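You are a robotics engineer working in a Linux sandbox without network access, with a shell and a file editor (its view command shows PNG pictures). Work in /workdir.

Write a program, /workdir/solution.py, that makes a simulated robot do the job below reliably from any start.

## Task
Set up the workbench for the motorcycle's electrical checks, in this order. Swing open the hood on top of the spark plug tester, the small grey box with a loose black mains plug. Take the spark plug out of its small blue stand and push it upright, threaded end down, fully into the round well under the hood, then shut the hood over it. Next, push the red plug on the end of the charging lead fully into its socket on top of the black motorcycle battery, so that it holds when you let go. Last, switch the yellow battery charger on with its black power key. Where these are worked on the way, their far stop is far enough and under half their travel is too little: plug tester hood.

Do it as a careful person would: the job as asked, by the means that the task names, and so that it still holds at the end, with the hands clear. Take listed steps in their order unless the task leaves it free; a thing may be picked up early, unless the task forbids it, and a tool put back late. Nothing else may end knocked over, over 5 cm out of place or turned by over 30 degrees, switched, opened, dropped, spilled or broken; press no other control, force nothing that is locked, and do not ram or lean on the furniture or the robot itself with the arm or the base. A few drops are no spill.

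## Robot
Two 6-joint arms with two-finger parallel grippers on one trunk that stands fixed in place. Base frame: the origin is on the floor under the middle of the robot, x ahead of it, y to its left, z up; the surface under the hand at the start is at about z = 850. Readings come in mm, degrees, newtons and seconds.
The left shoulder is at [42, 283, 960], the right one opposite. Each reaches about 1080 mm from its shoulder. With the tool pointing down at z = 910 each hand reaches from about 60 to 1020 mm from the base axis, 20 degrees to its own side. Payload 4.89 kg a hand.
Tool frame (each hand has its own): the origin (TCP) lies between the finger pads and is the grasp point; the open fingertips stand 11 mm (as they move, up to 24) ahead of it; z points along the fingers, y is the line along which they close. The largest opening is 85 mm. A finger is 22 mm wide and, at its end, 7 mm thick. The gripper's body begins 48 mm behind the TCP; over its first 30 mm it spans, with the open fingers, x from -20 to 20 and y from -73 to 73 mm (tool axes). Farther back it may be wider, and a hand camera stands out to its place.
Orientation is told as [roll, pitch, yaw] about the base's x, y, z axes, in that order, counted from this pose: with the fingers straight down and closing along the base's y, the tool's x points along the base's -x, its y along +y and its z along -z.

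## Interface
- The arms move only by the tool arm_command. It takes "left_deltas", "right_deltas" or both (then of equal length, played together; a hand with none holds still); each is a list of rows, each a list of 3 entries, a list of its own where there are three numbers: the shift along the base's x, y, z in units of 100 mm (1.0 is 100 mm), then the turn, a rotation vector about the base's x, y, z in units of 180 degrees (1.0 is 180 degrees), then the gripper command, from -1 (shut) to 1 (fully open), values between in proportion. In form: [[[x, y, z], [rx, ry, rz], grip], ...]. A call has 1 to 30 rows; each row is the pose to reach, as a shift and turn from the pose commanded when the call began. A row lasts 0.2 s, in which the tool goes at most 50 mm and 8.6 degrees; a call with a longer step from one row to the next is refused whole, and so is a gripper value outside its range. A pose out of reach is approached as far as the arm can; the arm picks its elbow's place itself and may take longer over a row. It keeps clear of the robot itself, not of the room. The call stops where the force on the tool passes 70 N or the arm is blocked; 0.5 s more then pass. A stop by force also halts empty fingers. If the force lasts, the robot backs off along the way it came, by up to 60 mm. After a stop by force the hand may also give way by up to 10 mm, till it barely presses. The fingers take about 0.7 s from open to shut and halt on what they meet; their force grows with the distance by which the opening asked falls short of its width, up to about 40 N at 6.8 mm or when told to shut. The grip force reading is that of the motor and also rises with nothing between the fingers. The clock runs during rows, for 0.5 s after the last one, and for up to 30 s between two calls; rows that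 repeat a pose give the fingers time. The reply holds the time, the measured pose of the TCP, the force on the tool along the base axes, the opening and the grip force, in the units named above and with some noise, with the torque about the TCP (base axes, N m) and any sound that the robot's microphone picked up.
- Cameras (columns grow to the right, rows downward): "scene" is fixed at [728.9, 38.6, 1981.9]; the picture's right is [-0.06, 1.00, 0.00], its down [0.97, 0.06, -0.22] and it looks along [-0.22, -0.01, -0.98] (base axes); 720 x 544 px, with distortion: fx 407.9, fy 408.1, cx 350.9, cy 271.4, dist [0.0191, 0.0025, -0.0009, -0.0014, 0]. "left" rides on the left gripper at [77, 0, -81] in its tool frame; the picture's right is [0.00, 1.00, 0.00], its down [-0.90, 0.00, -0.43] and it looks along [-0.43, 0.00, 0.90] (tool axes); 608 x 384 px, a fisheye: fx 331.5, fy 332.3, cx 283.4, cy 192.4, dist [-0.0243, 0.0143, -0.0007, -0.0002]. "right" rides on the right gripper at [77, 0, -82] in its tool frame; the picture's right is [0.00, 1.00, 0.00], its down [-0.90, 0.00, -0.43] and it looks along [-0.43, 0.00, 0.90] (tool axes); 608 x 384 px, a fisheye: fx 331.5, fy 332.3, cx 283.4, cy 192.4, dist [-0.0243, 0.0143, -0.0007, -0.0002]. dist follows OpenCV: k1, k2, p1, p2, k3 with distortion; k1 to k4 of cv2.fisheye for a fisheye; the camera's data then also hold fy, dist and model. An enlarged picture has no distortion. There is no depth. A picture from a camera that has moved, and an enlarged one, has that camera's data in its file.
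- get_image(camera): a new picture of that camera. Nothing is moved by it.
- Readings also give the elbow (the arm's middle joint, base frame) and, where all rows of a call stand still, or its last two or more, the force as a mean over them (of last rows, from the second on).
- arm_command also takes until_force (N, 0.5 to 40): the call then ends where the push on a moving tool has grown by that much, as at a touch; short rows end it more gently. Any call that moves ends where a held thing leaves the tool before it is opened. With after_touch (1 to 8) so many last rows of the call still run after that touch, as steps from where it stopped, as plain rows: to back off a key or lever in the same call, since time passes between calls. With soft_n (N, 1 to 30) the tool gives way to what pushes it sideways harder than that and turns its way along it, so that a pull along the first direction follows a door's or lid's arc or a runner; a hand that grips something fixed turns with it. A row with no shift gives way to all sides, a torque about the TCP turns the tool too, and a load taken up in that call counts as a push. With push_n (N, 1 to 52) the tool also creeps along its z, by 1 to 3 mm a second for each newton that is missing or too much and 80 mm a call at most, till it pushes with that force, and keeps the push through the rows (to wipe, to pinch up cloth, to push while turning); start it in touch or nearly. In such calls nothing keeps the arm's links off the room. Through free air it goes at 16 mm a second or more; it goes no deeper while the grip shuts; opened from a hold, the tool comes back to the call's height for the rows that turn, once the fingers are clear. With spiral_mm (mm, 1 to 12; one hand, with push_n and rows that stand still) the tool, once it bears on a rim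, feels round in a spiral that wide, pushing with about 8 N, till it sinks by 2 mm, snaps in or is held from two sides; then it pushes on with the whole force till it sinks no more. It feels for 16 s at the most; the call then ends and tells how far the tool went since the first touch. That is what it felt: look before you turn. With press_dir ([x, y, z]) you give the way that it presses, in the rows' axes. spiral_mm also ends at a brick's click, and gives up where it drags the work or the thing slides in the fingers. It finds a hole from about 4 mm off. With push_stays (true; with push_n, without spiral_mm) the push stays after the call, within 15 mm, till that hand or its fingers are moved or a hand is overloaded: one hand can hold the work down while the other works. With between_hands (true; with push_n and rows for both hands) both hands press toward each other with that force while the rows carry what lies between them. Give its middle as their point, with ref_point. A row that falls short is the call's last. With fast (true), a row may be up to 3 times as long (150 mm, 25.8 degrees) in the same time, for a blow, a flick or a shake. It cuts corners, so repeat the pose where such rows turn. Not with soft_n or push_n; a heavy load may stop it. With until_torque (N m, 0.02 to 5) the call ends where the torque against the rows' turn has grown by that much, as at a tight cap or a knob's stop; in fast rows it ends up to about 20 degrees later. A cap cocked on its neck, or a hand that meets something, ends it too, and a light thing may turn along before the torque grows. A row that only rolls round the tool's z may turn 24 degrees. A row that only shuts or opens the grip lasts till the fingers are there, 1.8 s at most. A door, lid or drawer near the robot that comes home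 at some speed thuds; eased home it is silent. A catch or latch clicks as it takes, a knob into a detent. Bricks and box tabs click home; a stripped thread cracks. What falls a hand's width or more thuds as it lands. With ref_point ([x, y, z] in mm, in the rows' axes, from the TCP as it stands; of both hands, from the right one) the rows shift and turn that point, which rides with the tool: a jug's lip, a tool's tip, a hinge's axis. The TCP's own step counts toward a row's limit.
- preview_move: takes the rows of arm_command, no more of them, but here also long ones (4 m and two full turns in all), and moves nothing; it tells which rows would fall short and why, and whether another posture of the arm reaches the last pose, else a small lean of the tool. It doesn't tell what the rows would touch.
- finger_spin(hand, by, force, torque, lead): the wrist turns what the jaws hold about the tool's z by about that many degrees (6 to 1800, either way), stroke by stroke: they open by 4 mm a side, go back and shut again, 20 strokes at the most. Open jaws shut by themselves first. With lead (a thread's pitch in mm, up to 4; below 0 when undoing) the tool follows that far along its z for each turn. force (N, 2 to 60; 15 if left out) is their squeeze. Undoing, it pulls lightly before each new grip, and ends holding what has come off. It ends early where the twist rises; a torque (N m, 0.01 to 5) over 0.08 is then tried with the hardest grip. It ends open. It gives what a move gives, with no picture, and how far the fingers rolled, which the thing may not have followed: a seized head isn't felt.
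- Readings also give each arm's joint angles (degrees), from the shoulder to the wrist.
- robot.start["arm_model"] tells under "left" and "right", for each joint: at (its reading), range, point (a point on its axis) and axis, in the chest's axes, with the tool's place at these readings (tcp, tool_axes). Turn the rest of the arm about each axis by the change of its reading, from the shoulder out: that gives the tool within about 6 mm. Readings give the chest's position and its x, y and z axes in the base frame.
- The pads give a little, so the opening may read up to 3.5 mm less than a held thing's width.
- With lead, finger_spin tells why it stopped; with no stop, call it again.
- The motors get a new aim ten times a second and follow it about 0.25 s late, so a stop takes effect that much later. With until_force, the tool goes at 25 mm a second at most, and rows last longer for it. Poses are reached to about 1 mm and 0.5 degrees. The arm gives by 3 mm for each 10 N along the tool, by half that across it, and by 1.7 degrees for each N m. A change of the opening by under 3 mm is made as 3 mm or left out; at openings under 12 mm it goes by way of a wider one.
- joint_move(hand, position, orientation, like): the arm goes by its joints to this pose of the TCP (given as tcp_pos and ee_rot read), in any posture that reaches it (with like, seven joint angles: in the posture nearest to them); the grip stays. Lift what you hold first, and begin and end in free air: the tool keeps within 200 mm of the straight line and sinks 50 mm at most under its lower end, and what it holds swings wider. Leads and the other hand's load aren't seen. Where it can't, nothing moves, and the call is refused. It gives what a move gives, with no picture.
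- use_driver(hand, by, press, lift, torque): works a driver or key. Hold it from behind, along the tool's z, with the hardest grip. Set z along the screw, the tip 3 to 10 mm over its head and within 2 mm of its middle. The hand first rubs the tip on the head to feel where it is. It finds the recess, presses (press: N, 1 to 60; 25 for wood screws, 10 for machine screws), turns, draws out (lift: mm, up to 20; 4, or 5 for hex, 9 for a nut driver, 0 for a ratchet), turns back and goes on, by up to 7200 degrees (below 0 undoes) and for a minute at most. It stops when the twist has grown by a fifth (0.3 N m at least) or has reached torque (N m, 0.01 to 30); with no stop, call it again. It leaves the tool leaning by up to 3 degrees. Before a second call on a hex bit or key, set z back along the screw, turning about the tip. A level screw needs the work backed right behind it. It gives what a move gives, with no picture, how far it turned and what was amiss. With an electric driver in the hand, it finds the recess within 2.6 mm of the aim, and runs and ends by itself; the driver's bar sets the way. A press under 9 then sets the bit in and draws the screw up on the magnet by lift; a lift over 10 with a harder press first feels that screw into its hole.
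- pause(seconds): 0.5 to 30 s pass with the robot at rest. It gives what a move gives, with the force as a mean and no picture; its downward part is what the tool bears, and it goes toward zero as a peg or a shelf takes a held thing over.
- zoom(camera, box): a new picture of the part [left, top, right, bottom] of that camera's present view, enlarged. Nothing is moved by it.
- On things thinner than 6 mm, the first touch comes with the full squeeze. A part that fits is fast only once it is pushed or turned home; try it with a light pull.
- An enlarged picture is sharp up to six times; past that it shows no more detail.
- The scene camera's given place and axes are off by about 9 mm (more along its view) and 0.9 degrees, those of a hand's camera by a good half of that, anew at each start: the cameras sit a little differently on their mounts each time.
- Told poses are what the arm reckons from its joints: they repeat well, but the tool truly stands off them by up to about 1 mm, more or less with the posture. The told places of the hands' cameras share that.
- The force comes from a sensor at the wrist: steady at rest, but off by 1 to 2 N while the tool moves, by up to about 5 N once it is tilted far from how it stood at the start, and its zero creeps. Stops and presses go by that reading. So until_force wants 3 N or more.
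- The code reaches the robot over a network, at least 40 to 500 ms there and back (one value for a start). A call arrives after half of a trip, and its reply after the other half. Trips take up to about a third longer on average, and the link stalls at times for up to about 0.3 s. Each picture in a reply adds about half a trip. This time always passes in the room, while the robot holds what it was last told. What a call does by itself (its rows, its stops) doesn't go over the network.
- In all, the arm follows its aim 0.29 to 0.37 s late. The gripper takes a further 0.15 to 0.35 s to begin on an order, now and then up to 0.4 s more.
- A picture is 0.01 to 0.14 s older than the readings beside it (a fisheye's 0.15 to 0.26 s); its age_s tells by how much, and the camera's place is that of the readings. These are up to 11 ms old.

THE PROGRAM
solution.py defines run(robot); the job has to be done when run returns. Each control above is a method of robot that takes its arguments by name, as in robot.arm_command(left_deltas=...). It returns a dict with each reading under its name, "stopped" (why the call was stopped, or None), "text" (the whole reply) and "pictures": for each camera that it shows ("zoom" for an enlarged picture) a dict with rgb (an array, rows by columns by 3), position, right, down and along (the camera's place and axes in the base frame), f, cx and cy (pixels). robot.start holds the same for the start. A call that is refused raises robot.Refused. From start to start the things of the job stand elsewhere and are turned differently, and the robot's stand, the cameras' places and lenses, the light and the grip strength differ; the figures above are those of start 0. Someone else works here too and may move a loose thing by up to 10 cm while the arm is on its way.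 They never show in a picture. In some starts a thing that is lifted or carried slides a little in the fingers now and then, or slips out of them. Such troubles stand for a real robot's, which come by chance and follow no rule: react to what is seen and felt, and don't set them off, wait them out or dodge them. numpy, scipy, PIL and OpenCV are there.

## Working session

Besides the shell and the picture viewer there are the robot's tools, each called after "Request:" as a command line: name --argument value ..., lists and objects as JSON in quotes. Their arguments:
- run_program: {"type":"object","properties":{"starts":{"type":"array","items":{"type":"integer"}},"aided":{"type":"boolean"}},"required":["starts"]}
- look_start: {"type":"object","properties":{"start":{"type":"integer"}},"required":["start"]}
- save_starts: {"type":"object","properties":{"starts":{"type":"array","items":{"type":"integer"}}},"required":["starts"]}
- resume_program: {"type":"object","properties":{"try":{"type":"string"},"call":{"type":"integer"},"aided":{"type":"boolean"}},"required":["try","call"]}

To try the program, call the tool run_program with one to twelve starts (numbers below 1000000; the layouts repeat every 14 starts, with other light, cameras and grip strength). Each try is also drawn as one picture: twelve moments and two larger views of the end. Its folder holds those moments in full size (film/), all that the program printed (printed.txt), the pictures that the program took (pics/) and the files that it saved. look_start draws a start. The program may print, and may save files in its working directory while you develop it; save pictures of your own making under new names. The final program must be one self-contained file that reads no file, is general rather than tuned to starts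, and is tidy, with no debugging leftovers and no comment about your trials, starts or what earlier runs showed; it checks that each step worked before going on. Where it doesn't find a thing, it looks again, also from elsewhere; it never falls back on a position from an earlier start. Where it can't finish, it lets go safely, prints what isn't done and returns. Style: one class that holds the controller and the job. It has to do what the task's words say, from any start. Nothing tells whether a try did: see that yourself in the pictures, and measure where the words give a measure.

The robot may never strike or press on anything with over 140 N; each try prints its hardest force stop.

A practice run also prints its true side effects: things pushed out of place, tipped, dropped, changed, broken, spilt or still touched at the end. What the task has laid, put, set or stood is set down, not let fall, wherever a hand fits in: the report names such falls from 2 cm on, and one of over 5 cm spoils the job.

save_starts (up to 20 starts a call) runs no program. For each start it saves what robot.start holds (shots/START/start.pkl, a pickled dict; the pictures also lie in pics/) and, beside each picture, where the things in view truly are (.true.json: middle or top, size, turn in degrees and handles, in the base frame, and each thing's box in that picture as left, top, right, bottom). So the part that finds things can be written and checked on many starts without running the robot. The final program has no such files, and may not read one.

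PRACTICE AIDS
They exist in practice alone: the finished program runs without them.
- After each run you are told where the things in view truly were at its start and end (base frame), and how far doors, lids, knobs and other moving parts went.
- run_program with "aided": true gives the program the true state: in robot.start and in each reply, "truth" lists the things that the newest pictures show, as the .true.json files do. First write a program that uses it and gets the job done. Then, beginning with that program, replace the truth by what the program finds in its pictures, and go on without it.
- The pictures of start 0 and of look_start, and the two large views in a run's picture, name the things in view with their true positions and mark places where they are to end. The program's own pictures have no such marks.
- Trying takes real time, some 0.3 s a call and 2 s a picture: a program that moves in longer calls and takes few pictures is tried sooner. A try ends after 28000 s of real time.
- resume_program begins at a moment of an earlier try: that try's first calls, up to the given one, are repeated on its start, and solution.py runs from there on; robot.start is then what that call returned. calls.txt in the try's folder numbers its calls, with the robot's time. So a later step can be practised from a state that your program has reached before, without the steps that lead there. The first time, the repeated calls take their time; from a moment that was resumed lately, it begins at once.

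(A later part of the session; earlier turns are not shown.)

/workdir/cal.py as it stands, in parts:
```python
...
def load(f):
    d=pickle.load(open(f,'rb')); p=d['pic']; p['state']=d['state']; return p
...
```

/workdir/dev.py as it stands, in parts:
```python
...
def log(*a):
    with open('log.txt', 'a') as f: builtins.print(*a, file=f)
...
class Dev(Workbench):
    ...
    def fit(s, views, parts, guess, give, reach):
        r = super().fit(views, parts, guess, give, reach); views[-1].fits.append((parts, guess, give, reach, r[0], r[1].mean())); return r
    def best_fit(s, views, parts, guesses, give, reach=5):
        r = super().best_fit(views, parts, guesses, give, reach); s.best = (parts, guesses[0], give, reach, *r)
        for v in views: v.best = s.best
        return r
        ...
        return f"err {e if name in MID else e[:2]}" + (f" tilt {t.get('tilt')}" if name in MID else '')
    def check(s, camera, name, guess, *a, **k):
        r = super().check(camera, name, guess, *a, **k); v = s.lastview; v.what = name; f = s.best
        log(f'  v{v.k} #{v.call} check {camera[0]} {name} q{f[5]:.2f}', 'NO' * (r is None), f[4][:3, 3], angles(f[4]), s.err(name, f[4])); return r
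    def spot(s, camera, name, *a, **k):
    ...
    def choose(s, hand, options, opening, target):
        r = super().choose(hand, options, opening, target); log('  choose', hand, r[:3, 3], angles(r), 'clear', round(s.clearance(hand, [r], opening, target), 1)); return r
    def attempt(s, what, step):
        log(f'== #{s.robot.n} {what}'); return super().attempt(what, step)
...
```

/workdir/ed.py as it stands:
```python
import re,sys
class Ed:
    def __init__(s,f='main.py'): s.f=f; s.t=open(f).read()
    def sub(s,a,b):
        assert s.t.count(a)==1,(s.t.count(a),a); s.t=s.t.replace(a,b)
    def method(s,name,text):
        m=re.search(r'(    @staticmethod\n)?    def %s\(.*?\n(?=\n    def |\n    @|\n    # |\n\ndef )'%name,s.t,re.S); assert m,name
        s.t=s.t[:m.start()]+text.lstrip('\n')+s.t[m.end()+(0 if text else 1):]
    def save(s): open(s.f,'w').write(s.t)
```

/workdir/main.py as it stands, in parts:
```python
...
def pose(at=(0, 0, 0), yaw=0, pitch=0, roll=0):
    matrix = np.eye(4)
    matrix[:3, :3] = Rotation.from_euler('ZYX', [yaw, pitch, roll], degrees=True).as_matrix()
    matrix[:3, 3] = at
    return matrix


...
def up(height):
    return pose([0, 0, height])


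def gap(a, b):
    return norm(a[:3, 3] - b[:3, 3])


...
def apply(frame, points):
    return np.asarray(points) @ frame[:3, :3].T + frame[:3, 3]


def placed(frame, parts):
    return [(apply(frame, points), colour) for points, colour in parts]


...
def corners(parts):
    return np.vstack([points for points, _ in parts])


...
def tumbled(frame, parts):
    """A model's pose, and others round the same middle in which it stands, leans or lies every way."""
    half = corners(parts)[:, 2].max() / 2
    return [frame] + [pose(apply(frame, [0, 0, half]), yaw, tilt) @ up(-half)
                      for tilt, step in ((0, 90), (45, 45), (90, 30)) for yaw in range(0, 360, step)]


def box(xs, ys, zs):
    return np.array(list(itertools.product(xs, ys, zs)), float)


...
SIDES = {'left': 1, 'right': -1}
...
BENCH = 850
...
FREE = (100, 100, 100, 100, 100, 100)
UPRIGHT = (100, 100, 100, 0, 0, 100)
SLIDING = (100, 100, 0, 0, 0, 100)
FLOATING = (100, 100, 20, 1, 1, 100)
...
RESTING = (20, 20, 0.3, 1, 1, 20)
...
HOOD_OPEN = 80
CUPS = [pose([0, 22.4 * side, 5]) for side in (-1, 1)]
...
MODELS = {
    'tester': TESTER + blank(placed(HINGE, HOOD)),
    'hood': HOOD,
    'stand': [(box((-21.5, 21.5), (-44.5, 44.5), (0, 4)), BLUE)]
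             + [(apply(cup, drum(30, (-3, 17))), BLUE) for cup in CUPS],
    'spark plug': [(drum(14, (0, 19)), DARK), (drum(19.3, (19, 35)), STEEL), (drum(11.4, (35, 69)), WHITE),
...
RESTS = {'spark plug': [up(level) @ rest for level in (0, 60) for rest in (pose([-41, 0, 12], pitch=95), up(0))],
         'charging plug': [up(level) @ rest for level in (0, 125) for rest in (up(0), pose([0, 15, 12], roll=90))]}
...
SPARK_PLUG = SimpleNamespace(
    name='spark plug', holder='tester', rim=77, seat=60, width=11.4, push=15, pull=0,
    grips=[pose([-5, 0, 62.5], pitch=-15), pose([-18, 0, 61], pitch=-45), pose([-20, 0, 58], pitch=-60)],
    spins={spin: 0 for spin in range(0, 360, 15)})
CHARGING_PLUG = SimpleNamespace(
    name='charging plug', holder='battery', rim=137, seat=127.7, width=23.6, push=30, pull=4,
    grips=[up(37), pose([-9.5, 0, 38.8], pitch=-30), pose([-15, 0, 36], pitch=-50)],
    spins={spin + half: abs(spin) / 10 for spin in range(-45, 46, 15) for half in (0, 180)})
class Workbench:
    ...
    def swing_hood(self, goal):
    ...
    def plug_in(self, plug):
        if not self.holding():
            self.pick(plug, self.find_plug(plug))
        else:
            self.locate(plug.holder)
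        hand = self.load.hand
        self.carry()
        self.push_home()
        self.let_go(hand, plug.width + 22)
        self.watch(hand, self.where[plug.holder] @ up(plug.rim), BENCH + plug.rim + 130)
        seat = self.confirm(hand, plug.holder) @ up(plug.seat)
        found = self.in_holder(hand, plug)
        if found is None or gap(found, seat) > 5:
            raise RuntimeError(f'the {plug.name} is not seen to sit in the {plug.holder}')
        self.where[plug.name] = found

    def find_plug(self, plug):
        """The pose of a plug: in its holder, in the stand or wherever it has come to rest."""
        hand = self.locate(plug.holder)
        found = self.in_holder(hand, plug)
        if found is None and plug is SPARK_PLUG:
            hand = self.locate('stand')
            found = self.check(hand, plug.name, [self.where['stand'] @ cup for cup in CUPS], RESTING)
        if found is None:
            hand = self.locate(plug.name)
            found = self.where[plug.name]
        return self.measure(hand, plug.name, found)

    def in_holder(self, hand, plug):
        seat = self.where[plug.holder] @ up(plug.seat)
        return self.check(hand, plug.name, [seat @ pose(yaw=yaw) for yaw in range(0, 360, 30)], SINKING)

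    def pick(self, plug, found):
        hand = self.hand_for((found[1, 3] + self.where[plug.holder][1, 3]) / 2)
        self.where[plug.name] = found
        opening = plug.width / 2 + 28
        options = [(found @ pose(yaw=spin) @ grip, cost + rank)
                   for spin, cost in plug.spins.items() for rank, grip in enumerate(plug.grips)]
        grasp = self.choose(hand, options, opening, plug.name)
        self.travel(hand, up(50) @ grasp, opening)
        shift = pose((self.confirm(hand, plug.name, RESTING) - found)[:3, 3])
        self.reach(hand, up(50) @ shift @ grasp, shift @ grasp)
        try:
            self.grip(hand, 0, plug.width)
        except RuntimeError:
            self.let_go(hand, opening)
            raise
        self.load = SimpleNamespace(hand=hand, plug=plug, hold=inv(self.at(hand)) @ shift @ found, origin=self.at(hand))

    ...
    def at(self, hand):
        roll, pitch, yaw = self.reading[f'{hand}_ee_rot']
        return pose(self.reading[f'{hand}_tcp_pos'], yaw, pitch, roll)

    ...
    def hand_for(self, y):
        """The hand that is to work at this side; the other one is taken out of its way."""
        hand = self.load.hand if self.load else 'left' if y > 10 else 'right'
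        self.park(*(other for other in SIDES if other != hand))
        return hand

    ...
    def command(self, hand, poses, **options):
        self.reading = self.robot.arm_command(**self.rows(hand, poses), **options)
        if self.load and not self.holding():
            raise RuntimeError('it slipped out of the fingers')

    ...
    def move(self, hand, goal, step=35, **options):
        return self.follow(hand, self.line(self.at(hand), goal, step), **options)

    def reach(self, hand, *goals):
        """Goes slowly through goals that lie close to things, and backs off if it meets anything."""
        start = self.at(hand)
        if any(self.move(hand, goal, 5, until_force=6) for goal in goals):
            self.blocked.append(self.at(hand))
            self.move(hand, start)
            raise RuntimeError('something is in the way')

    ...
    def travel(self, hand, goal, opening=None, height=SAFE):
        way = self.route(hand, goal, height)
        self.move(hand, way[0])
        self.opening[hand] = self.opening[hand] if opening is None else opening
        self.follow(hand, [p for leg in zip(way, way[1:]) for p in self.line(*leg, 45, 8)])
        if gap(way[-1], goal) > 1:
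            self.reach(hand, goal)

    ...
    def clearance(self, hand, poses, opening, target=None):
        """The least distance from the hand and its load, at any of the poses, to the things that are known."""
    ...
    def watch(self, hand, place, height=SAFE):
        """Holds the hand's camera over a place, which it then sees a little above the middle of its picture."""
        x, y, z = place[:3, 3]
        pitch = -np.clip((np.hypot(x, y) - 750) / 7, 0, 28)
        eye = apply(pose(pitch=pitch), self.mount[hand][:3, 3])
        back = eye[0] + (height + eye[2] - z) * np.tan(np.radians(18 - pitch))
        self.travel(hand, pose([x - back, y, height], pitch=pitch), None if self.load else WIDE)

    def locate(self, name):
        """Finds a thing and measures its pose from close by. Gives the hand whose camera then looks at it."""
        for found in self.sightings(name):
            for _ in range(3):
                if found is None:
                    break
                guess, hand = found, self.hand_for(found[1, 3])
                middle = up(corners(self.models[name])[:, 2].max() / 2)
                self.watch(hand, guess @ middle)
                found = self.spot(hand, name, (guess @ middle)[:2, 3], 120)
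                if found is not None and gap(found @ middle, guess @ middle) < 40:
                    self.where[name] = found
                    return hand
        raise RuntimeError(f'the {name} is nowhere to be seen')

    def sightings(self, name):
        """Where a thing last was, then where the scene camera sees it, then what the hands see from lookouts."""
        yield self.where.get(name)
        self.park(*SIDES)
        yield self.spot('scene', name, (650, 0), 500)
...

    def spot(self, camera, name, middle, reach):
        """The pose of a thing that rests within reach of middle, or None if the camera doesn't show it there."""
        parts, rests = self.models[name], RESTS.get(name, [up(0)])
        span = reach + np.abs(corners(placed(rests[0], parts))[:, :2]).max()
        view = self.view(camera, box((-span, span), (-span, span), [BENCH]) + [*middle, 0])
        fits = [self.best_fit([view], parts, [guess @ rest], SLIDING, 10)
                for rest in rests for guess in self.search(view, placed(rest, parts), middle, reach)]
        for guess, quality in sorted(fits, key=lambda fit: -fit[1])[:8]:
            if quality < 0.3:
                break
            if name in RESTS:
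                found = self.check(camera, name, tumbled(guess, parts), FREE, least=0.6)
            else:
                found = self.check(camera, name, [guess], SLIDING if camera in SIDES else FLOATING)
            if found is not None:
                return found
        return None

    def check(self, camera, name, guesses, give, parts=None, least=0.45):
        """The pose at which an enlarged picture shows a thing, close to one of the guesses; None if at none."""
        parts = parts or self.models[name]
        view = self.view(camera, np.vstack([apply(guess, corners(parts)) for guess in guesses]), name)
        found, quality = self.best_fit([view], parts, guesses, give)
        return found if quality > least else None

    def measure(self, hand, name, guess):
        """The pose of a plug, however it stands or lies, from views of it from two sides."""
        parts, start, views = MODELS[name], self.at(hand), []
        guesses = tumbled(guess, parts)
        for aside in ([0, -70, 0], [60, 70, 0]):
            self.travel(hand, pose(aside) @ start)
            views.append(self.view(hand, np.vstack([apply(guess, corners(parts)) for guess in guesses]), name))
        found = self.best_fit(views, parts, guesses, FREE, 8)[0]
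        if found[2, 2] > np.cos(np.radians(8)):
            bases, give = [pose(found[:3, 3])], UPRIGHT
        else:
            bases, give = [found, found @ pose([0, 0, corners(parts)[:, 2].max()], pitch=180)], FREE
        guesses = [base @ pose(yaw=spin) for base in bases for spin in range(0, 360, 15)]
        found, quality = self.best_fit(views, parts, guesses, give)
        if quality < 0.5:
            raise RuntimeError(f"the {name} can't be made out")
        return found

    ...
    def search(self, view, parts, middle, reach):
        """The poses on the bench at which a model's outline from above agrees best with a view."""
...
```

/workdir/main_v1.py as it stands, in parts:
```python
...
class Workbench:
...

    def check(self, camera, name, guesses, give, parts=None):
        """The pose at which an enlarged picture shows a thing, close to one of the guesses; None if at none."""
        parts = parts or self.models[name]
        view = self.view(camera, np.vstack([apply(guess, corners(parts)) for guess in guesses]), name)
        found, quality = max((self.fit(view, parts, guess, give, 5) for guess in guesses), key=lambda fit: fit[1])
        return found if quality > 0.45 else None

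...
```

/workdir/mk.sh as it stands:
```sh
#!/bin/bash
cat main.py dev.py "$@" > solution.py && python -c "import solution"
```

```bash
cd /workdir && python - <<'E'
from ed import Ed
e=Ed()
e.method('spot','''
    def spot(self, camera, name, middle, reach):
        """The pose of a thing that rests within reach of middle, or None if the camera doesn't show it there."""
        parts, rests = self.models[name], RESTS.get(name, [up(0)])
        span = reach + np.abs(corners(placed(rests[0], parts))[:, :2]).max()
        view = self.view(camera, box((-span, span), (-span, span), [BENCH]) + [*middle, 0])
        leads = [self.best_fit([view], parts, [guess @ rest], SLIDING, 10)
                 for rest in rests for guess in self.search(view, placed(rest, parts), middle, reach)]
        best, least = None, 0.5
        for guess, promise in sorted(leads, key=lambda lead: -lead[1])[:10]:
            if promise < 0.3 or least > 0.6:
                break
            if name in RESTS:
                found, quality = self.examine(camera, name, tumbled(guess, parts), FREE, 10)
            else:
                found, quality = self.examine(camera, name, [guess], SLIDING if camera in SIDES else FLOATING)
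            if quality > least:
                best, least = found, quality
        return best

    def examine(self, camera, name, guesses, give, reach=5, parts=None):
        """Fits a thing's model to an enlarged picture of the guessed poses."""
        parts = parts or self.models[name]
        view = self.view(camera, np.vstack([apply(guess, corners(parts)) for guess in guesses]), name)
        return self.best_fit([view], parts, guesses, give, reach, least=80)
''')
e.method('check','''
    def check(self, camera, name, guesses, give, parts=None):
        """The pose at which a thing is seen, close to one of the guesses; None if it is at none."""
        found, quality = self.examine(camera, name, guesses, give, parts=parts)
        return found if quality > 0.45 else None
''')
e.method('best_fit','''
    def best_fit(self, views, parts, guesses, give, reach=5, least=1):
        """Of the fits from several guesses, the pose that explains most edges, and the share of them that is seen.
        An outline with less than the least number of points counts as partly missing."""
        fits = [self.fit(views, parts, guess, give, reach) for guess in guesses]
        found, seen = max(fits, key=lambda fit: np.sum(fit[1] - 0.3))
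        return found, seen.sum() / max(len(seen), least)
''')
e.method('measure','''
    def measure(self, hand, name, guess):
        """The pose of a plug, however it stands or lies, from views from two sides; None if they don't agree."""
        parts, start, views = MODELS[name], self.at(hand), []
        guesses = tumbled(guess, parts)
        for aside in ([0, -70, 0], [60, 70, 0]):
            self.travel(hand, pose(aside) @ start)
            views.append(self.view(hand, np.vstack([apply(guess, corners(parts)) for guess in guesses]), name))
        (x, y, z), foot = self.best_fit(views, parts, guesses, FREE, 10)[0][:3, 2:].T
        heading, tilt = np.degrees([np.arctan2(y, x), np.arctan2(np.hypot(x, y), z)])
        found = pose(foot, heading, tilt)
        ends = [found, found @ pose([0, 0, corners(parts)[:, 2].max()], pitch=180)] if tilt > 8 else [pose(foot)]
        guesses = [end @ pose(yaw=spin) for end in ends for spin in range(0, 360, 15)]
        found, quality = self.best_fit(views, parts, guesses, FREE if tilt > 8 else UPRIGHT)
        return found if quality > 0.45 else None
''')
e.method('find_plug','''
    def find_plug(self, plug):
        """The pose of a plug: in its holder, in the stand or wherever it has come to rest."""
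        hand = self.locate(plug.holder)
        found = self.in_holder(hand, plug)
        if found is None and plug is SPARK_PLUG:
            hand = self.locate('stand')
            found = self.check(hand, plug.name, [self.where['stand'] @ cup for cup in CUPS], RESTING)
        if found is not None:
            found = self.measure(hand, plug.name, found)
        if found is None:
            self.locate(plug.name)
            found = self.where[plug.name]
        return found
''')
e.method('locate','''
    def locate(self, name):
        """Finds a thing and measures its pose from close by. Gives the hand whose camera then looks at it."""
        middle = up(corners(MODELS[name])[:, 2].max() / 2)
        for found in self.sightings(name):
            for _ in range(3):
                if found is None:
                    break
                aim = found @ middle
                hand = self.hand_for(aim[1, 3])
                self.watch(hand, aim)
                found = self.spot(hand, name, aim[:2, 3], 120)
                if found is not None and gap(found @ middle, aim) < 40:
                    found = self.measure(hand, name, found) if name in RESTS else found
                    if found is not None:
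                        self.where[name] = found
                        return hand
        raise RuntimeError(f'the {name} is nowhere to be seen')
''')
e.sub('''        opening = plug.width / 2 + 28
        options = [(found @ pose(yaw=spin) @ grip, cost + rank)
''','''        options = [(found @ pose(yaw=spin) @ grip, cost + 2 * rank)
''')
e.sub('''        grasp = self.choose(hand, options, opening, plug.name)
''','''        grasp = self.choose(hand, options, plug.width + 5, plug.name)
        opening = plug.width + np.clip(self.clearance(hand, [grasp], plug.width, plug.name), 5, 20)
''')
e.sub('pose([-18, 0, 61], pitch=-45), pose([-20, 0, 58], pitch=-60)]','pose([-18, 0, 63], pitch=-45), pose([-20, 0, 61], pitch=-60)]')
e.sub('''        if any(self.move(hand, goal, 5, until_force=6) for goal in goals):
''','''        if any(self.move(hand, goal, 5, until_force=6) for goal in goals) and gap(self.at(hand), goals[-1]) > 3:
''')
e.save()
e=Ed('dev.py')
e.sub('def best_fit(s, views, parts, guesses, give, reach=5):','def best_fit(s, views, parts, guesses, give, reach=5, least=1):')
e.sub('super().best_fit(views, parts, guesses, give, reach)','super().best_fit(views, parts, guesses, give, reach, least)')
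e.sub('def check(s, camera','def examine(s, camera')
e.sub('super().check(camera','super().examine(camera')
e.sub("'NO' * (r is None)","'NO' * int(r[1] <= 0.45)")
e.save()
E
cat > exfault.py <<'E'


class Fault(Dev):
    """Lets each plug slip out several times, somewhere on its usual way."""
    rounds = 4
    def run(s):
        s.rng = np.random.default_rng(int(abs(s.lens['scene']['position'][0]) * 10)); s.left = 0
        s.attempt('survey', s.survey); s.attempt('hood', lambda: s.swing_hood(HOOD_OPEN))
        for plug in s.plugs:
            s.first = None; s.left = s.rounds; fails = 0
            while fails < 3:
                n = s.left
                try: s.plug_in(plug); log('RESULT in', plug.name); break
                except RuntimeError as e:
                    fails = fails + 1 if n == s.left else 0
                    if fails: log('!!', e)
            else: log('RESULT FAILED', plug.name); s.left = 0; s.attempt('away', s.withdraw)
        s.attempt('away', s.withdraw)
    plugs = (SPARK_PLUG, CHARGING_PLUG)
    def pick(s, plug, found):
        if s.first is None: s.first = found
        super().pick(plug, found)
    def carry(s):
        super().carry()
        if s.left:
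            hand, plug = s.load.hand, s.load.plug; a = s.first[:2, 3]; b = s.where[plug.holder][:2, 3] + [-35, 40]
            t = np.clip(s.rng.uniform(-.1, 1.1), 0, 1); foot = s.at(hand) @ s.load.hold
            goal = pose([*(a + t * (b - a) - foot[:2, 3]), 10]) @ s.at(hand); s.travel(hand, goal, height=BENCH)
            d = np.r_[b - a, 0] / norm(b - a) * 30 * (0 < t < 1)
            rows = s.rows(hand, [s.at(hand)] + [pose(d * min(k, 1)) @ s.at(hand) for k in range(3)])
            for r in rows[hand + '_deltas']: r[2] = -0.1
            s.reading = s.robot.arm_command(**rows); s.left -= 1; log('DROP', plug.name, f'{t:.2f}', goal[:3, 3] - [0, 0, BENCH])
            s.command(hand, [s.at(hand)] * 2)
Dev = Fault
E
cat > lg.sh <<'E'
#!/bin/bash
for r in "$@"; do echo "--- $r"; grep 'DROP\|RESULT\|measure\|choose\|!!\|hold \[\|PUSH\|Error\|EXC\|  #' runs/$r/log.txt | sed 's/stopped in row.*hand): //; s/; the commanded pose[^h]*//; s/  */ /g; s/charging plug/red/; s/spark plug/spk/; s/hold \[.*\] \[/hold [/' | cut -c1-130 | head -${N:-60}; done
E
./mk.sh exfault.py
```

```text
(no output)
```

Request:
run_program --starts '[29,32,35]' --aided true

```text
start 29: the program ran to its end; ended at 677 s after 463 calls; force stops 0; side effects: charge plug tipped; spark plug was dropped, not set down; picture: runs/021_start29/film.png
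truly, at the start (base frame, mm): plug tester hood middle [385.0, -50.0, 973.0], turned to -0.0 degrees (shut 0.0, open 80.0); spark plug middle [420.0, 193.0, 896.0], turned -90.0 degrees; plug tester well top [400.0, -50.0, 910.0], turned -90.0 degrees; motorcycle battery middle [684.0, 176.0, 921.0], turned 89.0 degrees; charger power key middle [935.0, 108.0, 924.0], slid to -0.0 (shut 0.0, open 2.0); plug test key middle [310.0, -99.0, 911.0], slid to -0.0 (shut 0.0, open 2.0); spark plug tester middle [364.0, -50.0, 889.0], turned -90.0 degrees; copper paste tin middle [525.0, 260.0, 863.0], turned -90.0 degrees; spark plug tester cord middle [391.0, -159.0, 868.0]; spark plug tester plug middle [440.0, -200.0, 871.0], turned -90.0 degrees; spark plug stand middle [420.0, 170.0, 861.0], turned -90.0 degrees; radiator cap middle [635.0, 330.0, 856.0], turned -90.0 degrees; spanner middle [580.0, 120.0, 854.0], turned -90.0 degrees; bronze bush middle [720.0, 350.0, 890.0], slid to 0.0 (shut 0.0, open 26.0); sponge middle [530.0, -205.0, 866.0]
truly, at the end (base frame, mm): plug tester hood middle [490.0, -51.0, 975.0], turned to 80.0 degrees (shut 0.0, open 80.0); spark plug middle [377.0, 84.0, 859.0], turned 132.0 degrees; plug tester well top [401.0, -50.0, 910.0], turned -90.0 degrees; motorcycle battery middle [684.0, 176.0, 921.0], turned 89.0 degrees; charger power key middle [935.0, 108.0, 924.0], slid to -0.0 (shut 0.0, open 2.0); measuring jug middle [530.0, -570.0, 922.0], turned -90.0 degrees; lid middle [540.0, -750.0, 1065.0], turned -180.0 degrees; bronze bush middle [720.0, 350.0, 890.0], slid to 0.0 (shut 0.0, open 26.0); brake disc middle [570.0, -370.0, 852.0], turned -90.0 degrees; press ram middle [910.0, 390.0, 1045.0], slid to 0.0 (shut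 0.0, open 36.0); radiator cap middle [635.0, 330.0, 856.0], turned -90.0 degrees; red workshop rag middle [600.0, 554.0, 855.0], its own corners [[470.0, 679.0, 853.0], [472.0, 432.0, 855.0], [729.0, 433.0, 853.0], [730.0, 680.0, 854.0]], 97% lying open; copper paste tin middle [525.0, 260.0, 863.0], turned -90.0 degrees; charging plug middle [684.0, 102.0, 994.0], turned -104.0 degrees; suspension rocker middle [720.0, 350.0, 864.0], turned -90.0 degrees; press lever middle [986.0, 340.0, 1190.0], turned to 0.0 degrees (shut 0.0, open 114.0)
truly, parts that move: plug tester hood turns from 0 (shut) to 80 (open) degrees: -0 at the start, -0 to 80 on the way, 80 at the end; charger power key slides from 0 (shut) to 2 (open) mm: -0 at the start, -0 to -0 on the way, -0 at the end; plug test key slides from 0 (shut) to 2 (open) mm: -0 at the start, -0 to -0 on the way, -0 at the end; bronze bush slides from 0 (shut) to 26 (open) mm: 0 at the start, 0 to 0 on the way, 0 at the end; press ram slides from 0 (shut) to 36 (open) mm: 0 at the start, 0 to 0 on the way, 0 at the end; press lever turns from 0 (shut) to 114 (open) degrees: 0 at the start, 0 to 0 on the way, 0 at the end; bath timer dial turns from 0 (shut) to 90 (open) degrees: 0 at the start, 0 to 0 on the way, 0 at the end; bath start key slides from 0 (shut) to 2 (open) mm: -0 at the start, -0 to -0 on the way, -0 at the end

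start 32: the program ran to its end; ended at 1208 s after 768 calls; force stops 0; side effects: charge plug tipped; charge plug was dropped, not set down; picture: runs/021_start32/film.png
truly, at the start (base frame, mm): plug tester hood middle [385.0, -50.0, 973.0], turned to -0.0 degrees (shut 0.0, open 80.0); spark plug middle [420.0, 193.0, 896.0], turned -90.0 degrees; plug tester well top [400.0, -50.0, 910.0], turned -90.0 degrees; motorcycle battery middle [705.0, 162.0, 921.0], turned 92.0 degrees; charger power key middle [935.0, 108.0, 924.0], slid to -0.0 (shut 0.0, open 2.0); plug test key middle [310.0, -99.0, 911.0], slid to -0.0 (shut 0.0, open 2.0); copper paste tin middle [525.0, 260.0, 863.0], turned -90.0 degrees; radiator cap middle [635.0, 330.0, 856.0], turned -90.0 degrees; bronze bush middle [720.0, 350.0, 890.0], slid to 0.0 (shut 0.0, open 26.0); spark plug tester middle [364.0, -50.0, 889.0], turned -90.0 degrees; spark plug tester plug middle [440.0, -200.0, 871.0], turned -90.0 degrees; spark plug tester cord middle [391.0, -159.0, 868.0]; suspension rocker middle [720.0, 350.0, 864.0], turned -90.0 degrees; red workshop rag middle [600.0, 554.0, 855.0], its own corners [[470.0, 679.0, 853.0], [472.0, 432.0, 855.0], [729.0, 433.0, 853.0], [730.0, 680.0, 854.0]], 97% lying open; press ram middle [910.0, 390.0, 1045.0], slid to 0.0 (shut 0.0, open 36.0); spark plug stand middle [420.0, 170.0, 861.0], turned -90.0 degrees
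truly, at the end (base frame, mm): plug tester hood middle [489.0, -50.0, 975.0], turned to 80.0 degrees (shut 0.0, open 80.0); spark plug middle [366.0, -10.0, 951.0], turned -94.0 degrees; plug tester well top [400.0, -50.0, 910.0], turned -90.0 degrees; motorcycle battery middle [705.0, 162.0, 921.0], turned 92.0 degrees; charger power key middle [935.0, 108.0, 924.0], slid to -0.0 (shut 0.0, open 2.0); measuring jug middle [530.0, -570.0, 922.0], turned -90.0 degrees; lid middle [540.0, -750.0, 1065.0], turned -180.0 degrees; charging plug middle [691.0, 157.0, 1006.0], turned -106.0 degrees; bronze bush middle [720.0, 350.0, 890.0], slid to 0.0 (shut 0.0, open 26.0); press ram middle [910.0, 390.0, 1045.0], slid to 0.0 (shut 0.0, open 36.0); brake disc middle [570.0, -370.0, 852.0], turned -90.0 degrees; radiator cap middle [635.0, 330.0, 856.0], turned -90.0 degrees; red workshop rag middle [600.0, 554.0, 855.0], its own corners [[470.0, 679.0, 853.0], [472.0, 432.0, 855.0], [729.0, 433.0, 853.0], [730.0, 680.0, 854.0]], 97% lying open; copper paste tin middle [525.0, 260.0, 863.0], turned -90.0 degrees; suspension rocker middle [720.0, 350.0, 864.0], turned -90.0 degrees; press lever middle [986.0, 340.0, 1190.0], turned to 0.0 degrees (shut 0.0, open 114.0)
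truly, parts that move: plug tester hood turns from 0 (shut) to 80 (open) degrees: -0 at the start, -0 to 80 on the way, 80 at the end; charger power key slides from 0 (shut) to 2 (open) mm: -0 at the start, -0 to -0 on the way, -0 at the end; plug test key slides from 0 (shut) to 2 (open) mm: -0 at the start, -0 to -0 on the way, -0 at the end; bronze bush slides from 0 (shut) to 26 (open) mm: 0 at the start, 0 to 0 on the way, 0 at the end; press ram slides from 0 (shut) to 36 (open) mm: 0 at the start, 0 to 0 on the way, 0 at the end; press lever turns from 0 (shut) to 114 (open) degrees: 0 at the start, 0 to 0 on the way, 0 at the end; bath timer dial turns from 0 (shut) to 90 (open) degrees: 0 at the start, 0 to 0 on the way, 0 at the end; bath start key slides from 0 (shut) to 2 (open) mm: -0 at the start, -0 to -0 on the way, -0 at the end

start 35: the program ran to its end; ended at 1447 s after 1033 calls; force stops 0; side effects: charge plug was dropped, not set down; picture: runs/021_start35/film.png
truly, at the start (base frame, mm): plug tester hood middle [385.0, -50.0, 973.0], turned to -0.0 degrees (shut 0.0, open 80.0); spark plug middle [420.0, 192.0, 896.0], turned -90.0 degrees; motorcycle battery middle [714.0, 168.0, 921.0], turned 89.0 degrees; charger power key middle [935.0, 108.0, 924.0], slid to -0.0 (shut 0.0, open 2.0); plug test key middle [310.0, -99.0, 911.0], slid to -0.0 (shut 0.0, open 2.0); spark plug tester middle [364.0, -50.0, 889.0], turned -90.0 degrees; spark plug stand middle [420.0, 170.0, 861.0], turned -90.0 degrees; spark plug tester cord middle [391.0, -159.0, 868.0]; spark plug tester plug middle [440.0, -200.0, 871.0], turned -90.0 degrees; copper paste tin middle [525.0, 260.0, 863.0], turned -90.0 degrees; spanner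 middle [580.0, 120.0, 854.0], turned -90.0 degrees; sponge middle [530.0, -205.0, 866.0]
truly, at the end (base frame, mm): plug tester hood middle [489.0, -50.0, 975.0], turned to 80.0 degrees (shut 0.0, open 80.0); spark plug middle [370.0, 11.0, 951.0], turned 2.0 degrees; plug tester well top [400.0, -50.0, 910.0], turned -90.0 degrees; motorcycle battery middle [714.0, 168.0, 921.0], turned 89.0 degrees; charger power key middle [935.0, 108.0, 924.0], slid to -0.0 (shut 0.0, open 2.0); measuring jug middle [530.0, -570.0, 922.0], turned -90.0 degrees; lid middle [540.0, -750.0, 1065.0], turned 180.0 degrees; charging plug middle [715.0, 168.0, 993.0], turned -92.0 degrees; bronze bush middle [720.0, 350.0, 890.0], slid to 0.0 (shut 0.0, open 26.0); brake disc middle [570.0, -370.0, 852.0], turned -90.0 degrees; press ram middle [910.0, 390.0, 1045.0], slid to 0.0 (shut 0.0, open 36.0); radiator cap middle [635.0, 330.0, 856.0], turned -90.0 degrees; red workshop rag middle [600.0, 554.0, 855.0], its own corners [[470.0, 679.0, 853.0], [472.0, 432.0, 855.0], [729.0, 432.0, 853.0], [730.0, 680.0, 854.0]], 97% lying open; copper paste tin middle [525.0, 260.0, 863.0], turned -90.0 degrees; suspension rocker middle [720.0, 350.0, 864.0], turned -90.0 degrees; press lever middle [986.0, 340.0, 1190.0], turned to 0.0 degrees (shut 0.0, open 114.0)
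truly, parts that move: plug tester hood turns from 0 (shut) to 80 (open) degrees: -0 at the start, -0 to 80 on the way, 80 at the end; charger power key slides from 0 (shut) to 2 (open) mm: -0 at the start, -0 to -0 on the way, -0 at the end; plug test key slides from 0 (shut) to 2 (open) mm: -0 at the start, -0 to -0 on the way, -0 at the end; bronze bush slides from 0 (shut) to 26 (open) mm: 0 at the start, 0 to 0 on the way, 0 at the end; press ram slides from 0 (shut) to 36 (open) mm: 0 at the start, 0 to 0 on the way, 0 at the end; press lever turns from 0 (shut) to 114 (open) degrees: 0 at the start, 0 to 0 on the way, 0 at the end; bath timer dial turns from 0 (shut) to 90 (open) degrees: 0 at the start, 0 to 0 on the way, 0 at the end; bath start key slides from 0 (shut) to 2 (open) mm: -0 at the start, -0 to -0 on the way, -0 at the end
solution.py:553: UserWarning: Gimbal lock detected. Setting third angle to zero since it is not possible to uniquely determine all angles.
  found, quality = self.examine(camera, name, tumbled(guess, parts), FREE, 10)
```

```bash
cd /workdir && wc -l main.py dev.py exfault.py && cat main.py | sed -n 1,330p
```

```text
  853 main.py
   89 dev.py
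   34 exfault.py
  976 total
"""Sets up the workbench: spark plug into its tester, charging plug into the battery, charger on.

Things are found by laying models of their outlines over the pictures. A model is a list of convex parts, each a
pair of corner points and colour, in the order in which they cover each other; a part without a colour only hides
what lies behind it. Lengths are in mm, angles in degrees, and a pose is a 4 x 4 matrix. A hand's own axes are
those of the base when its fingers point down and close along y.
"""
import itertools
from types import SimpleNamespace

import cv2
import numpy as np
from numpy.linalg import inv, norm
from scipy.optimize import least_squares
from scipy.spatial import ConvexHull
from scipy.spatial.transform import Rotation


def pose(at=(0, 0, 0), yaw=0, pitch=0, roll=0):
    matrix = np.eye(4)
    matrix[:3, :3] = Rotation.from_euler('ZYX', [yaw, pitch, roll], degrees=True).as_matrix()
    matrix[:3, 3] = at
    return matrix


def angles(frame):
    """Yaw, pitch and roll of a pose."""
    return Rotation.from_matrix(frame[:3, :3]).as_euler('ZYX', degrees=True)


def up(height):
    return pose([0, 0, height])


def gap(a, b):
    return norm(a[:3, 3] - b[:3, 3])


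def alike(a, b):
    """Whether two poses are turned much the same way."""
    return np.allclose(a[:3, :3], b[:3, :3], atol=0.2)


def apply(frame, points):
    return np.asarray(points) @ frame[:3, :3].T + frame[:3, 3]


def placed(frame, parts):
    return [(apply(frame, points), colour) for points, colour in parts]


def blank(parts):
    return [(points, None) for points, _ in parts]


def corners(parts):
    return np.vstack([points for points, _ in parts])


def distance(points, parts):
    """How far each point lies outside the parts, near enough; negative inside."""
    least = np.full(len(points), np.inf)
    for part, _ in parts:
        faces = ConvexHull(np.vstack([part, part + 0.01])).equations
        least = np.minimum(least, (points @ faces[:, :3].T + faces[:, 3]).max(1))
    return least


def tumbled(frame, parts):
    """A model's pose, and others round the same middle in which it stands, leans or lies every way."""
    half = corners(parts)[:, 2].max() / 2
    return [frame] + [pose(apply(frame, [0, 0, half]), yaw, tilt) @ up(-half)
                      for tilt, step in ((0, 90), (45, 45), (90, 30)) for yaw in range(0, 360, step)]


def box(xs, ys, zs):
    return np.array(list(itertools.product(xs, ys, zs)), float)


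def lattice(points, spacing=12):
    """A grid that fills the box round the points."""
    return box(*(np.linspace(min(c), max(c), int(np.ptp(c) / spacing) + 2) for c in points.T))


def rounded(xs, ys, zs, radius):
    rays = np.delete(box(*[(-1, 0, 1)] * 3), 13, axis=0)
    core = box(*(np.add(ends, [radius, -radius]) for ends in (xs, ys, zs)))
    return (core[:, None] + radius * rays / norm(rays, axis=1, keepdims=True)).reshape(-1, 3)


def drum(width, zs, x=0, y=0):
    turns = np.radians(np.arange(0, 360, 12))
    return np.array([[x + width / 2 * np.cos(t), y + width / 2 * np.sin(t), z] for z in zs for t in turns])


SIDES = {'left': 1, 'right': -1}
SHOULDER, WRIST, ARM = (42, 283, 960), (0, 0, 290), 885
BENCH = 850
SAFE = BENCH + 270
WIDE = 85
TRIES = 5
LOOKOUTS = [(420, 150), (420, -150), (720, -150), (720, 150)]
CALIBRATION = [(560, 150, 1120, -30, 25), (560, 260, 1120, -140, -15), (450, 330, 1120, -70, -10),
               (450, 200, 1270, 0, 10), (480, 100, 1120, 70, -10), (340, 200, 1120, 0, -20)]

# How far a model may be shifted along x, y, z and turned about them while it is fitted.
FREE = (100, 100, 100, 100, 100, 100)
UPRIGHT = (100, 100, 100, 0, 0, 100)
SLIDING = (100, 100, 0, 0, 0, 100)
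FLOATING = (100, 100, 20, 1, 1, 100)
SWINGING = (0, 0, 0, 0, 100, 0)
SINKING = (1, 1, 10, 2, 2, 20)
RESTING = (20, 20, 0.3, 1, 1, 20)

WOOD, GREY, SLATE, DARK, BLACK = (130, 115, 92), (62, 68, 70), (48, 47, 46), (22, 21, 20), (3, 5, 3)
STEEL, WHITE, GOLD, GREEN = (72, 70, 58), (140, 136, 126), (60, 44, 12), (103, 120, 104)
BLUE, RED, YELLOW, SMOKE = (33, 44, 57), (90, 25, 22), (120, 88, 20), (62, 65, 66)

# The tester's origin is on the bench under its well, the hood's on its hinge.
TESTER = [(rounded((-111.5, 39.4), (-69.7, 69.7), (2.5, 60), 5), GREY), (box((-105.7, -80.4), (-14.8, 54.5), [60]), BLACK),
          (drum(22, (60, 61), -90, -49), DARK), (drum(34, (55, 76)), GREY), (drum(34, (76, 77)), STEEL),
          (drum(16.8, [76.7]), DARK)]
HINGE = pose([38, 0, 62])
HOOD = [(box((-101.5, -2.5), (-31.6, 31.6), (0, 101.6)), SMOKE), (box((-4.5, -2.5), (-31.6, 31.6), (0, 101.6)), DARK),
        (box((-120, -101.5), (-15, 15), (98.6, 101.6)), DARK), (box((-101.5, -2.5), (-31.6, 31.6), (98.6, 101.6)), DARK)]
HOOD_OPEN = 80
CUPS = [pose([0, 22.4 * side, 5]) for side in (-1, 1)]
DISPLAY = box(np.linspace(11, 36, 40), np.linspace(-38, 38, 120), [73.5])
POWER_KEY = (-24.5, -42, 76)
MODELS = {
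    'tester': TESTER + blank(placed(HINGE, HOOD)),
    'hood': HOOD,
    'stand': [(box((-21.5, 21.5), (-44.5, 44.5), (0, 4)), BLUE)]
             + [(apply(cup, drum(30, (-3, 17))), BLUE) for cup in CUPS],
    'spark plug': [(drum(14, (0, 19)), DARK), (drum(19.3, (19, 35)), STEEL), (drum(11.4, (35, 69)), WHITE),
                   (drum(5.6, (69, 81.6)), STEEL)],
    'battery': [(box((-73, 73), (-43, 43), (0, 115)), SLATE),
                (rounded((-75.5, 75.5), (-43.8, 43.8), (114, 125), 1.7), SLATE), (drum(32.4, (125, 136.8)), DARK),
                (drum(18.4, [127.5]), GOLD), (drum(13.4, [127.5]), DARK), (drum(6.1, [127.5]), GOLD)]
               + [(drum(16, (125, 142), x, y), None) for x in (-60, 60) for y in (-28, 28)],
    'charging plug': [(apply(pose([0, 0, 20], pitch=90), drum(6.2, (12, 28))), DARK),
                      (np.vstack([drum(23.6, (0, 28.5)), drum(21.6, [29.5])]), RED)],
    'charger': [(rounded((-59.7, 59.7), (-79.5, 79.5), (7, 73), 8), YELLOW),
                (box((-52.9, 52.9), (-72.4, 72.4), [73.5]), DARK), (box((7.1, 39.8), (-42.8, 42.8), [73.5]), GREEN)],
}

# A loose plug is looked for lying and standing, on the bench and on top of its holder.
RESTS = {'spark plug': [up(level) @ rest for level in (0, 60) for rest in (pose([-41, 0, 12], pitch=95), up(0))],
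         'charging plug': [up(level) @ rest for level in (0, 125) for rest in (up(0), pose([0, 15, 12], roll=90))]}

# Rim and seat are heights over the bench of a plug's foot as it enters its holder and as it sits there.
# The grips are poses of the hand on the plug, leaning less or more, that leave its foot free; they may be turned
# round the plug by the spins, which keep the fingers off a lead.
SPARK_PLUG = SimpleNamespace(
    name='spark plug', holder='tester', rim=77, seat=60, width=11.4, push=15, pull=0,
    grips=[pose([-5, 0, 62.5], pitch=-15), pose([-18, 0, 63], pitch=-45), pose([-20, 0, 61], pitch=-60)],
    spins={spin: 0 for spin in range(0, 360, 15)})
CHARGING_PLUG = SimpleNamespace(
    name='charging plug', holder='battery', rim=137, seat=127.7, width=23.6, push=30, pull=4,
    grips=[up(37), pose([-9.5, 0, 38.8], pitch=-30), pose([-15, 0, 36], pitch=-50)],
    spins={spin + half: abs(spin) / 10 for spin in range(-45, 46, 15) for half in (0, 180)})


class Workbench:
    def __init__(self, robot):
        self.robot = robot
        self.reading = robot.start
        self.lens = robot.start['pictures']
        self.mount = {hand: inv(self.at(hand)) @ self.told_pose(self.lens[hand]) for hand in SIDES}
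        self.opening = dict.fromkeys(SIDES, WIDE)
        self.models = dict(MODELS)
        self.where = {}
        self.blocked = []
        self.load = None

    # The job

    def run(self):
        steps = [('find the things on the bench', self.survey),
                 ("open the tester's hood", lambda: self.swing_hood(HOOD_OPEN)),
                 ('push the spark plug into the well', lambda: self.plug_in(SPARK_PLUG)),
                 ("shut the tester's hood", lambda: self.swing_hood(0)),
                 ('push the charging plug into the battery', lambda: self.plug_in(CHARGING_PLUG)),
                 ('switch the charger on', self.switch_on)]
        while steps and self.attempt(*steps[0]):
            steps.pop(0)
        self.attempt('let go and take the hands away', self.withdraw)
        print('Not done: ' + '; '.join(what for what, _ in steps) if steps else 'The workbench is set up.')

    def attempt(self, what, step):
        """Runs a step until it passes its own checks. Each step starts from whatever state it finds."""
        for _ in range(TRIES):
            try:
                step()
                return True
            except (RuntimeError, self.robot.Refused) as trouble:
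                print(f'Could not {what}: {trouble}')
        return False

    def survey(self):
        self.park(*SIDES)
        for name in ('tester', 'stand', 'battery', 'charger', 'charging plug'):
            found = self.spot('scene', name, (650, 0), 500)
            if found is not None:
                self.where[name] = found
        for hand in SIDES:
            self.calibrate(hand)

    def swing_hood(self, goal):
        hand = self.locate('tester')
        slack = 6 if goal else 1
        angle = self.hood_angle(hand)
        if abs(angle - goal) > 6:
            self.lead_hood(hand, angle, goal)
            angle = self.hood_angle(hand)
        if slack < angle < 10 and not goal:
            self.press(hand, 'tester', (-54, 0, 163.6 + 1.6 * angle), 10 + 1.6 * angle)
            angle = self.hood_angle(hand)
        if abs(angle - goal) > slack:
            raise RuntimeError(f'the hood stands at {angle:.0f} degrees')

    def lead_hood(self, hand, angle, goal):
        """Takes the hood by the sides of its tab and leads it round the hinge, feeling for the stop at the end."""
        def at_tab(turn):
            return self.where['tester'] @ HINGE @ pose(pitch=turn) @ pose([-126.5, 0, 109.5], pitch=-45)

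        self.travel(hand, at_tab(angle) @ up(45), 50)
        self.confirm(hand, 'tester')
        self.reach(hand, at_tab(angle) @ up(45), at_tab(angle))
        way = np.sign(goal - angle)
        try:
            self.grip(hand, 24, 30)
            if not self.follow(hand, [at_tab(a) for a in np.linspace(angle, goal - 4 * way, 20)], until_force=15):
                self.follow(hand, [at_tab(goal + way * a) for a in np.arange(-3.5, 1.1, 0.5)], until_force=10)
        finally:
            self.let_go(hand, 50)

    def plug_in(self, plug):
        if not self.holding():
            self.pick(plug, self.find_plug(plug))
        else:
            self.locate(plug.holder)
        hand = self.load.hand
        self.carry()
        self.push_home()
        self.let_go(hand, plug.width + 22)
        self.watch(hand, self.where[plug.holder] @ up(plug.rim), BENCH + plug.rim + 130)
        seat = self.confirm(hand, plug.holder) @ up(plug.seat)
        found = self.in_holder(hand, plug)
        if found is None or gap(found, seat) > 5:
            raise RuntimeError(f'the {plug.name} is not seen to sit in the {plug.holder}')
        self.where[plug.name] = found

    def find_plug(self, plug):
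        """The pose of a plug: in its holder, in the stand or wherever it has come to rest."""
        hand = self.locate(plug.holder)
        found = self.in_holder(hand, plug)
        if found is None and plug is SPARK_PLUG:
            hand = self.locate('stand')
            found = self.check(hand, plug.name, [self.where['stand'] @ cup for cup in CUPS], RESTING)
        if found is not None:
            found = self.measure(hand, plug.name, found)
        if found is None:
            self.locate(plug.name)
            found = self.where[plug.name]
        return found

    def in_holder(self, hand, plug):
        seat = self.where[plug.holder] @ up(plug.seat)
        return self.check(hand, plug.name, [seat @ pose(yaw=yaw) for yaw in range(0, 360, 30)], SINKING)

    def pick(self, plug, found):
        hand = self.hand_for((found[1, 3] + self.where[plug.holder][1, 3]) / 2)
        self.where[plug.name] = found
        options = [(found @ pose(yaw=spin) @ grip, cost + 2 * rank)
                   for spin, cost in plug.spins.items() for rank, grip in enumerate(plug.grips)]
        grasp = self.choose(hand, options, plug.width + 5, plug.name)
        opening = plug.width + np.clip(self.clearance(hand, [grasp], plug.width, plug.name), 5, 20)
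        self.travel(hand, up(50) @ grasp, opening)
        shift = pose((self.confirm(hand, plug.name, RESTING) - found)[:3, 3])
        self.reach(hand, up(50) @ shift @ grasp, shift @ grasp)
        try:
            self.grip(hand, 0, plug.width)
        except RuntimeError:
            self.let_go(hand, opening)
            raise
        self.load = SimpleNamespace(hand=hand, plug=plug, hold=inv(self.at(hand)) @ shift @ found, origin=self.at(hand))

    def carry(self):
        """Brings the held plug upright over its holder, if it can with the hand facing the tester or untwisted."""
        hand, plug = self.load.hand, self.load.plug

        def over(yaw, *offset):
            grip = inv(self.load.hold)
            rim = pose(apply(self.where[plug.holder], [0, 0, plug.rim]), yaw)
            return rim @ pose(offset, -angles(grip)[0]) @ grip

        self.move(hand, up(25) @ self.at(hand), 8)
        best = angles(self.where[plug.holder] if plug is SPARK_PLUG else self.at(hand))[0]
        options = [(over(best + turn, 0, 0, 15), abs(turn) / 10) for turn in range(-150, 151, 30)]
        yaw = angles(self.choose(hand, options, plug.width, plug.name))[0]
        self.travel(hand, over(yaw, -35, 40 * SIDES[hand], 25), height=BENCH)
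        self.measure_hold()
        self.confirm(hand, plug.holder)
        self.reach(hand, over(yaw, 0, 0, 20))
        self.confirm(hand, plug.holder)
        self.reach(hand, over(yaw, 0, 0, 15))

    def push_home(self):
        hand, plug = self.load.hand, self.load.plug
        rest = self.force(hand)

        def proud():
            return (self.at(hand) @ self.load.hold)[2, 3] - BENCH - plug.seat

        self.move(hand, up(-proud() - 6) @ self.at(hand), 2, until_force=4)
        for feel in ({}, {'spiral_mm': 4}):
            self.command(hand, [self.at(hand)] * 12, push_n=plug.push, press_dir=[0, 0, -1], **feel)
            bottom, snapped = self.at(hand), 'heard: snap' in self.reading['text']
            for _ in range(10):
                excess = self.force(hand) - rest + plug.pull
                if excess < 1 or gap(self.at(hand), bottom) > 2:
                    break
                self.command(hand, [up(0.3 * excess) @ self.at(hand)] * 5)
            if (snapped or proud() < 3.5) and gap(self.at(hand), bottom) < 2:
                self.confirm(hand, plug.holder)
                return
        raise RuntimeError(f'the {plug.name} stands {proud():.0f} mm proud or does not hold')

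    def switch_on(self):
```

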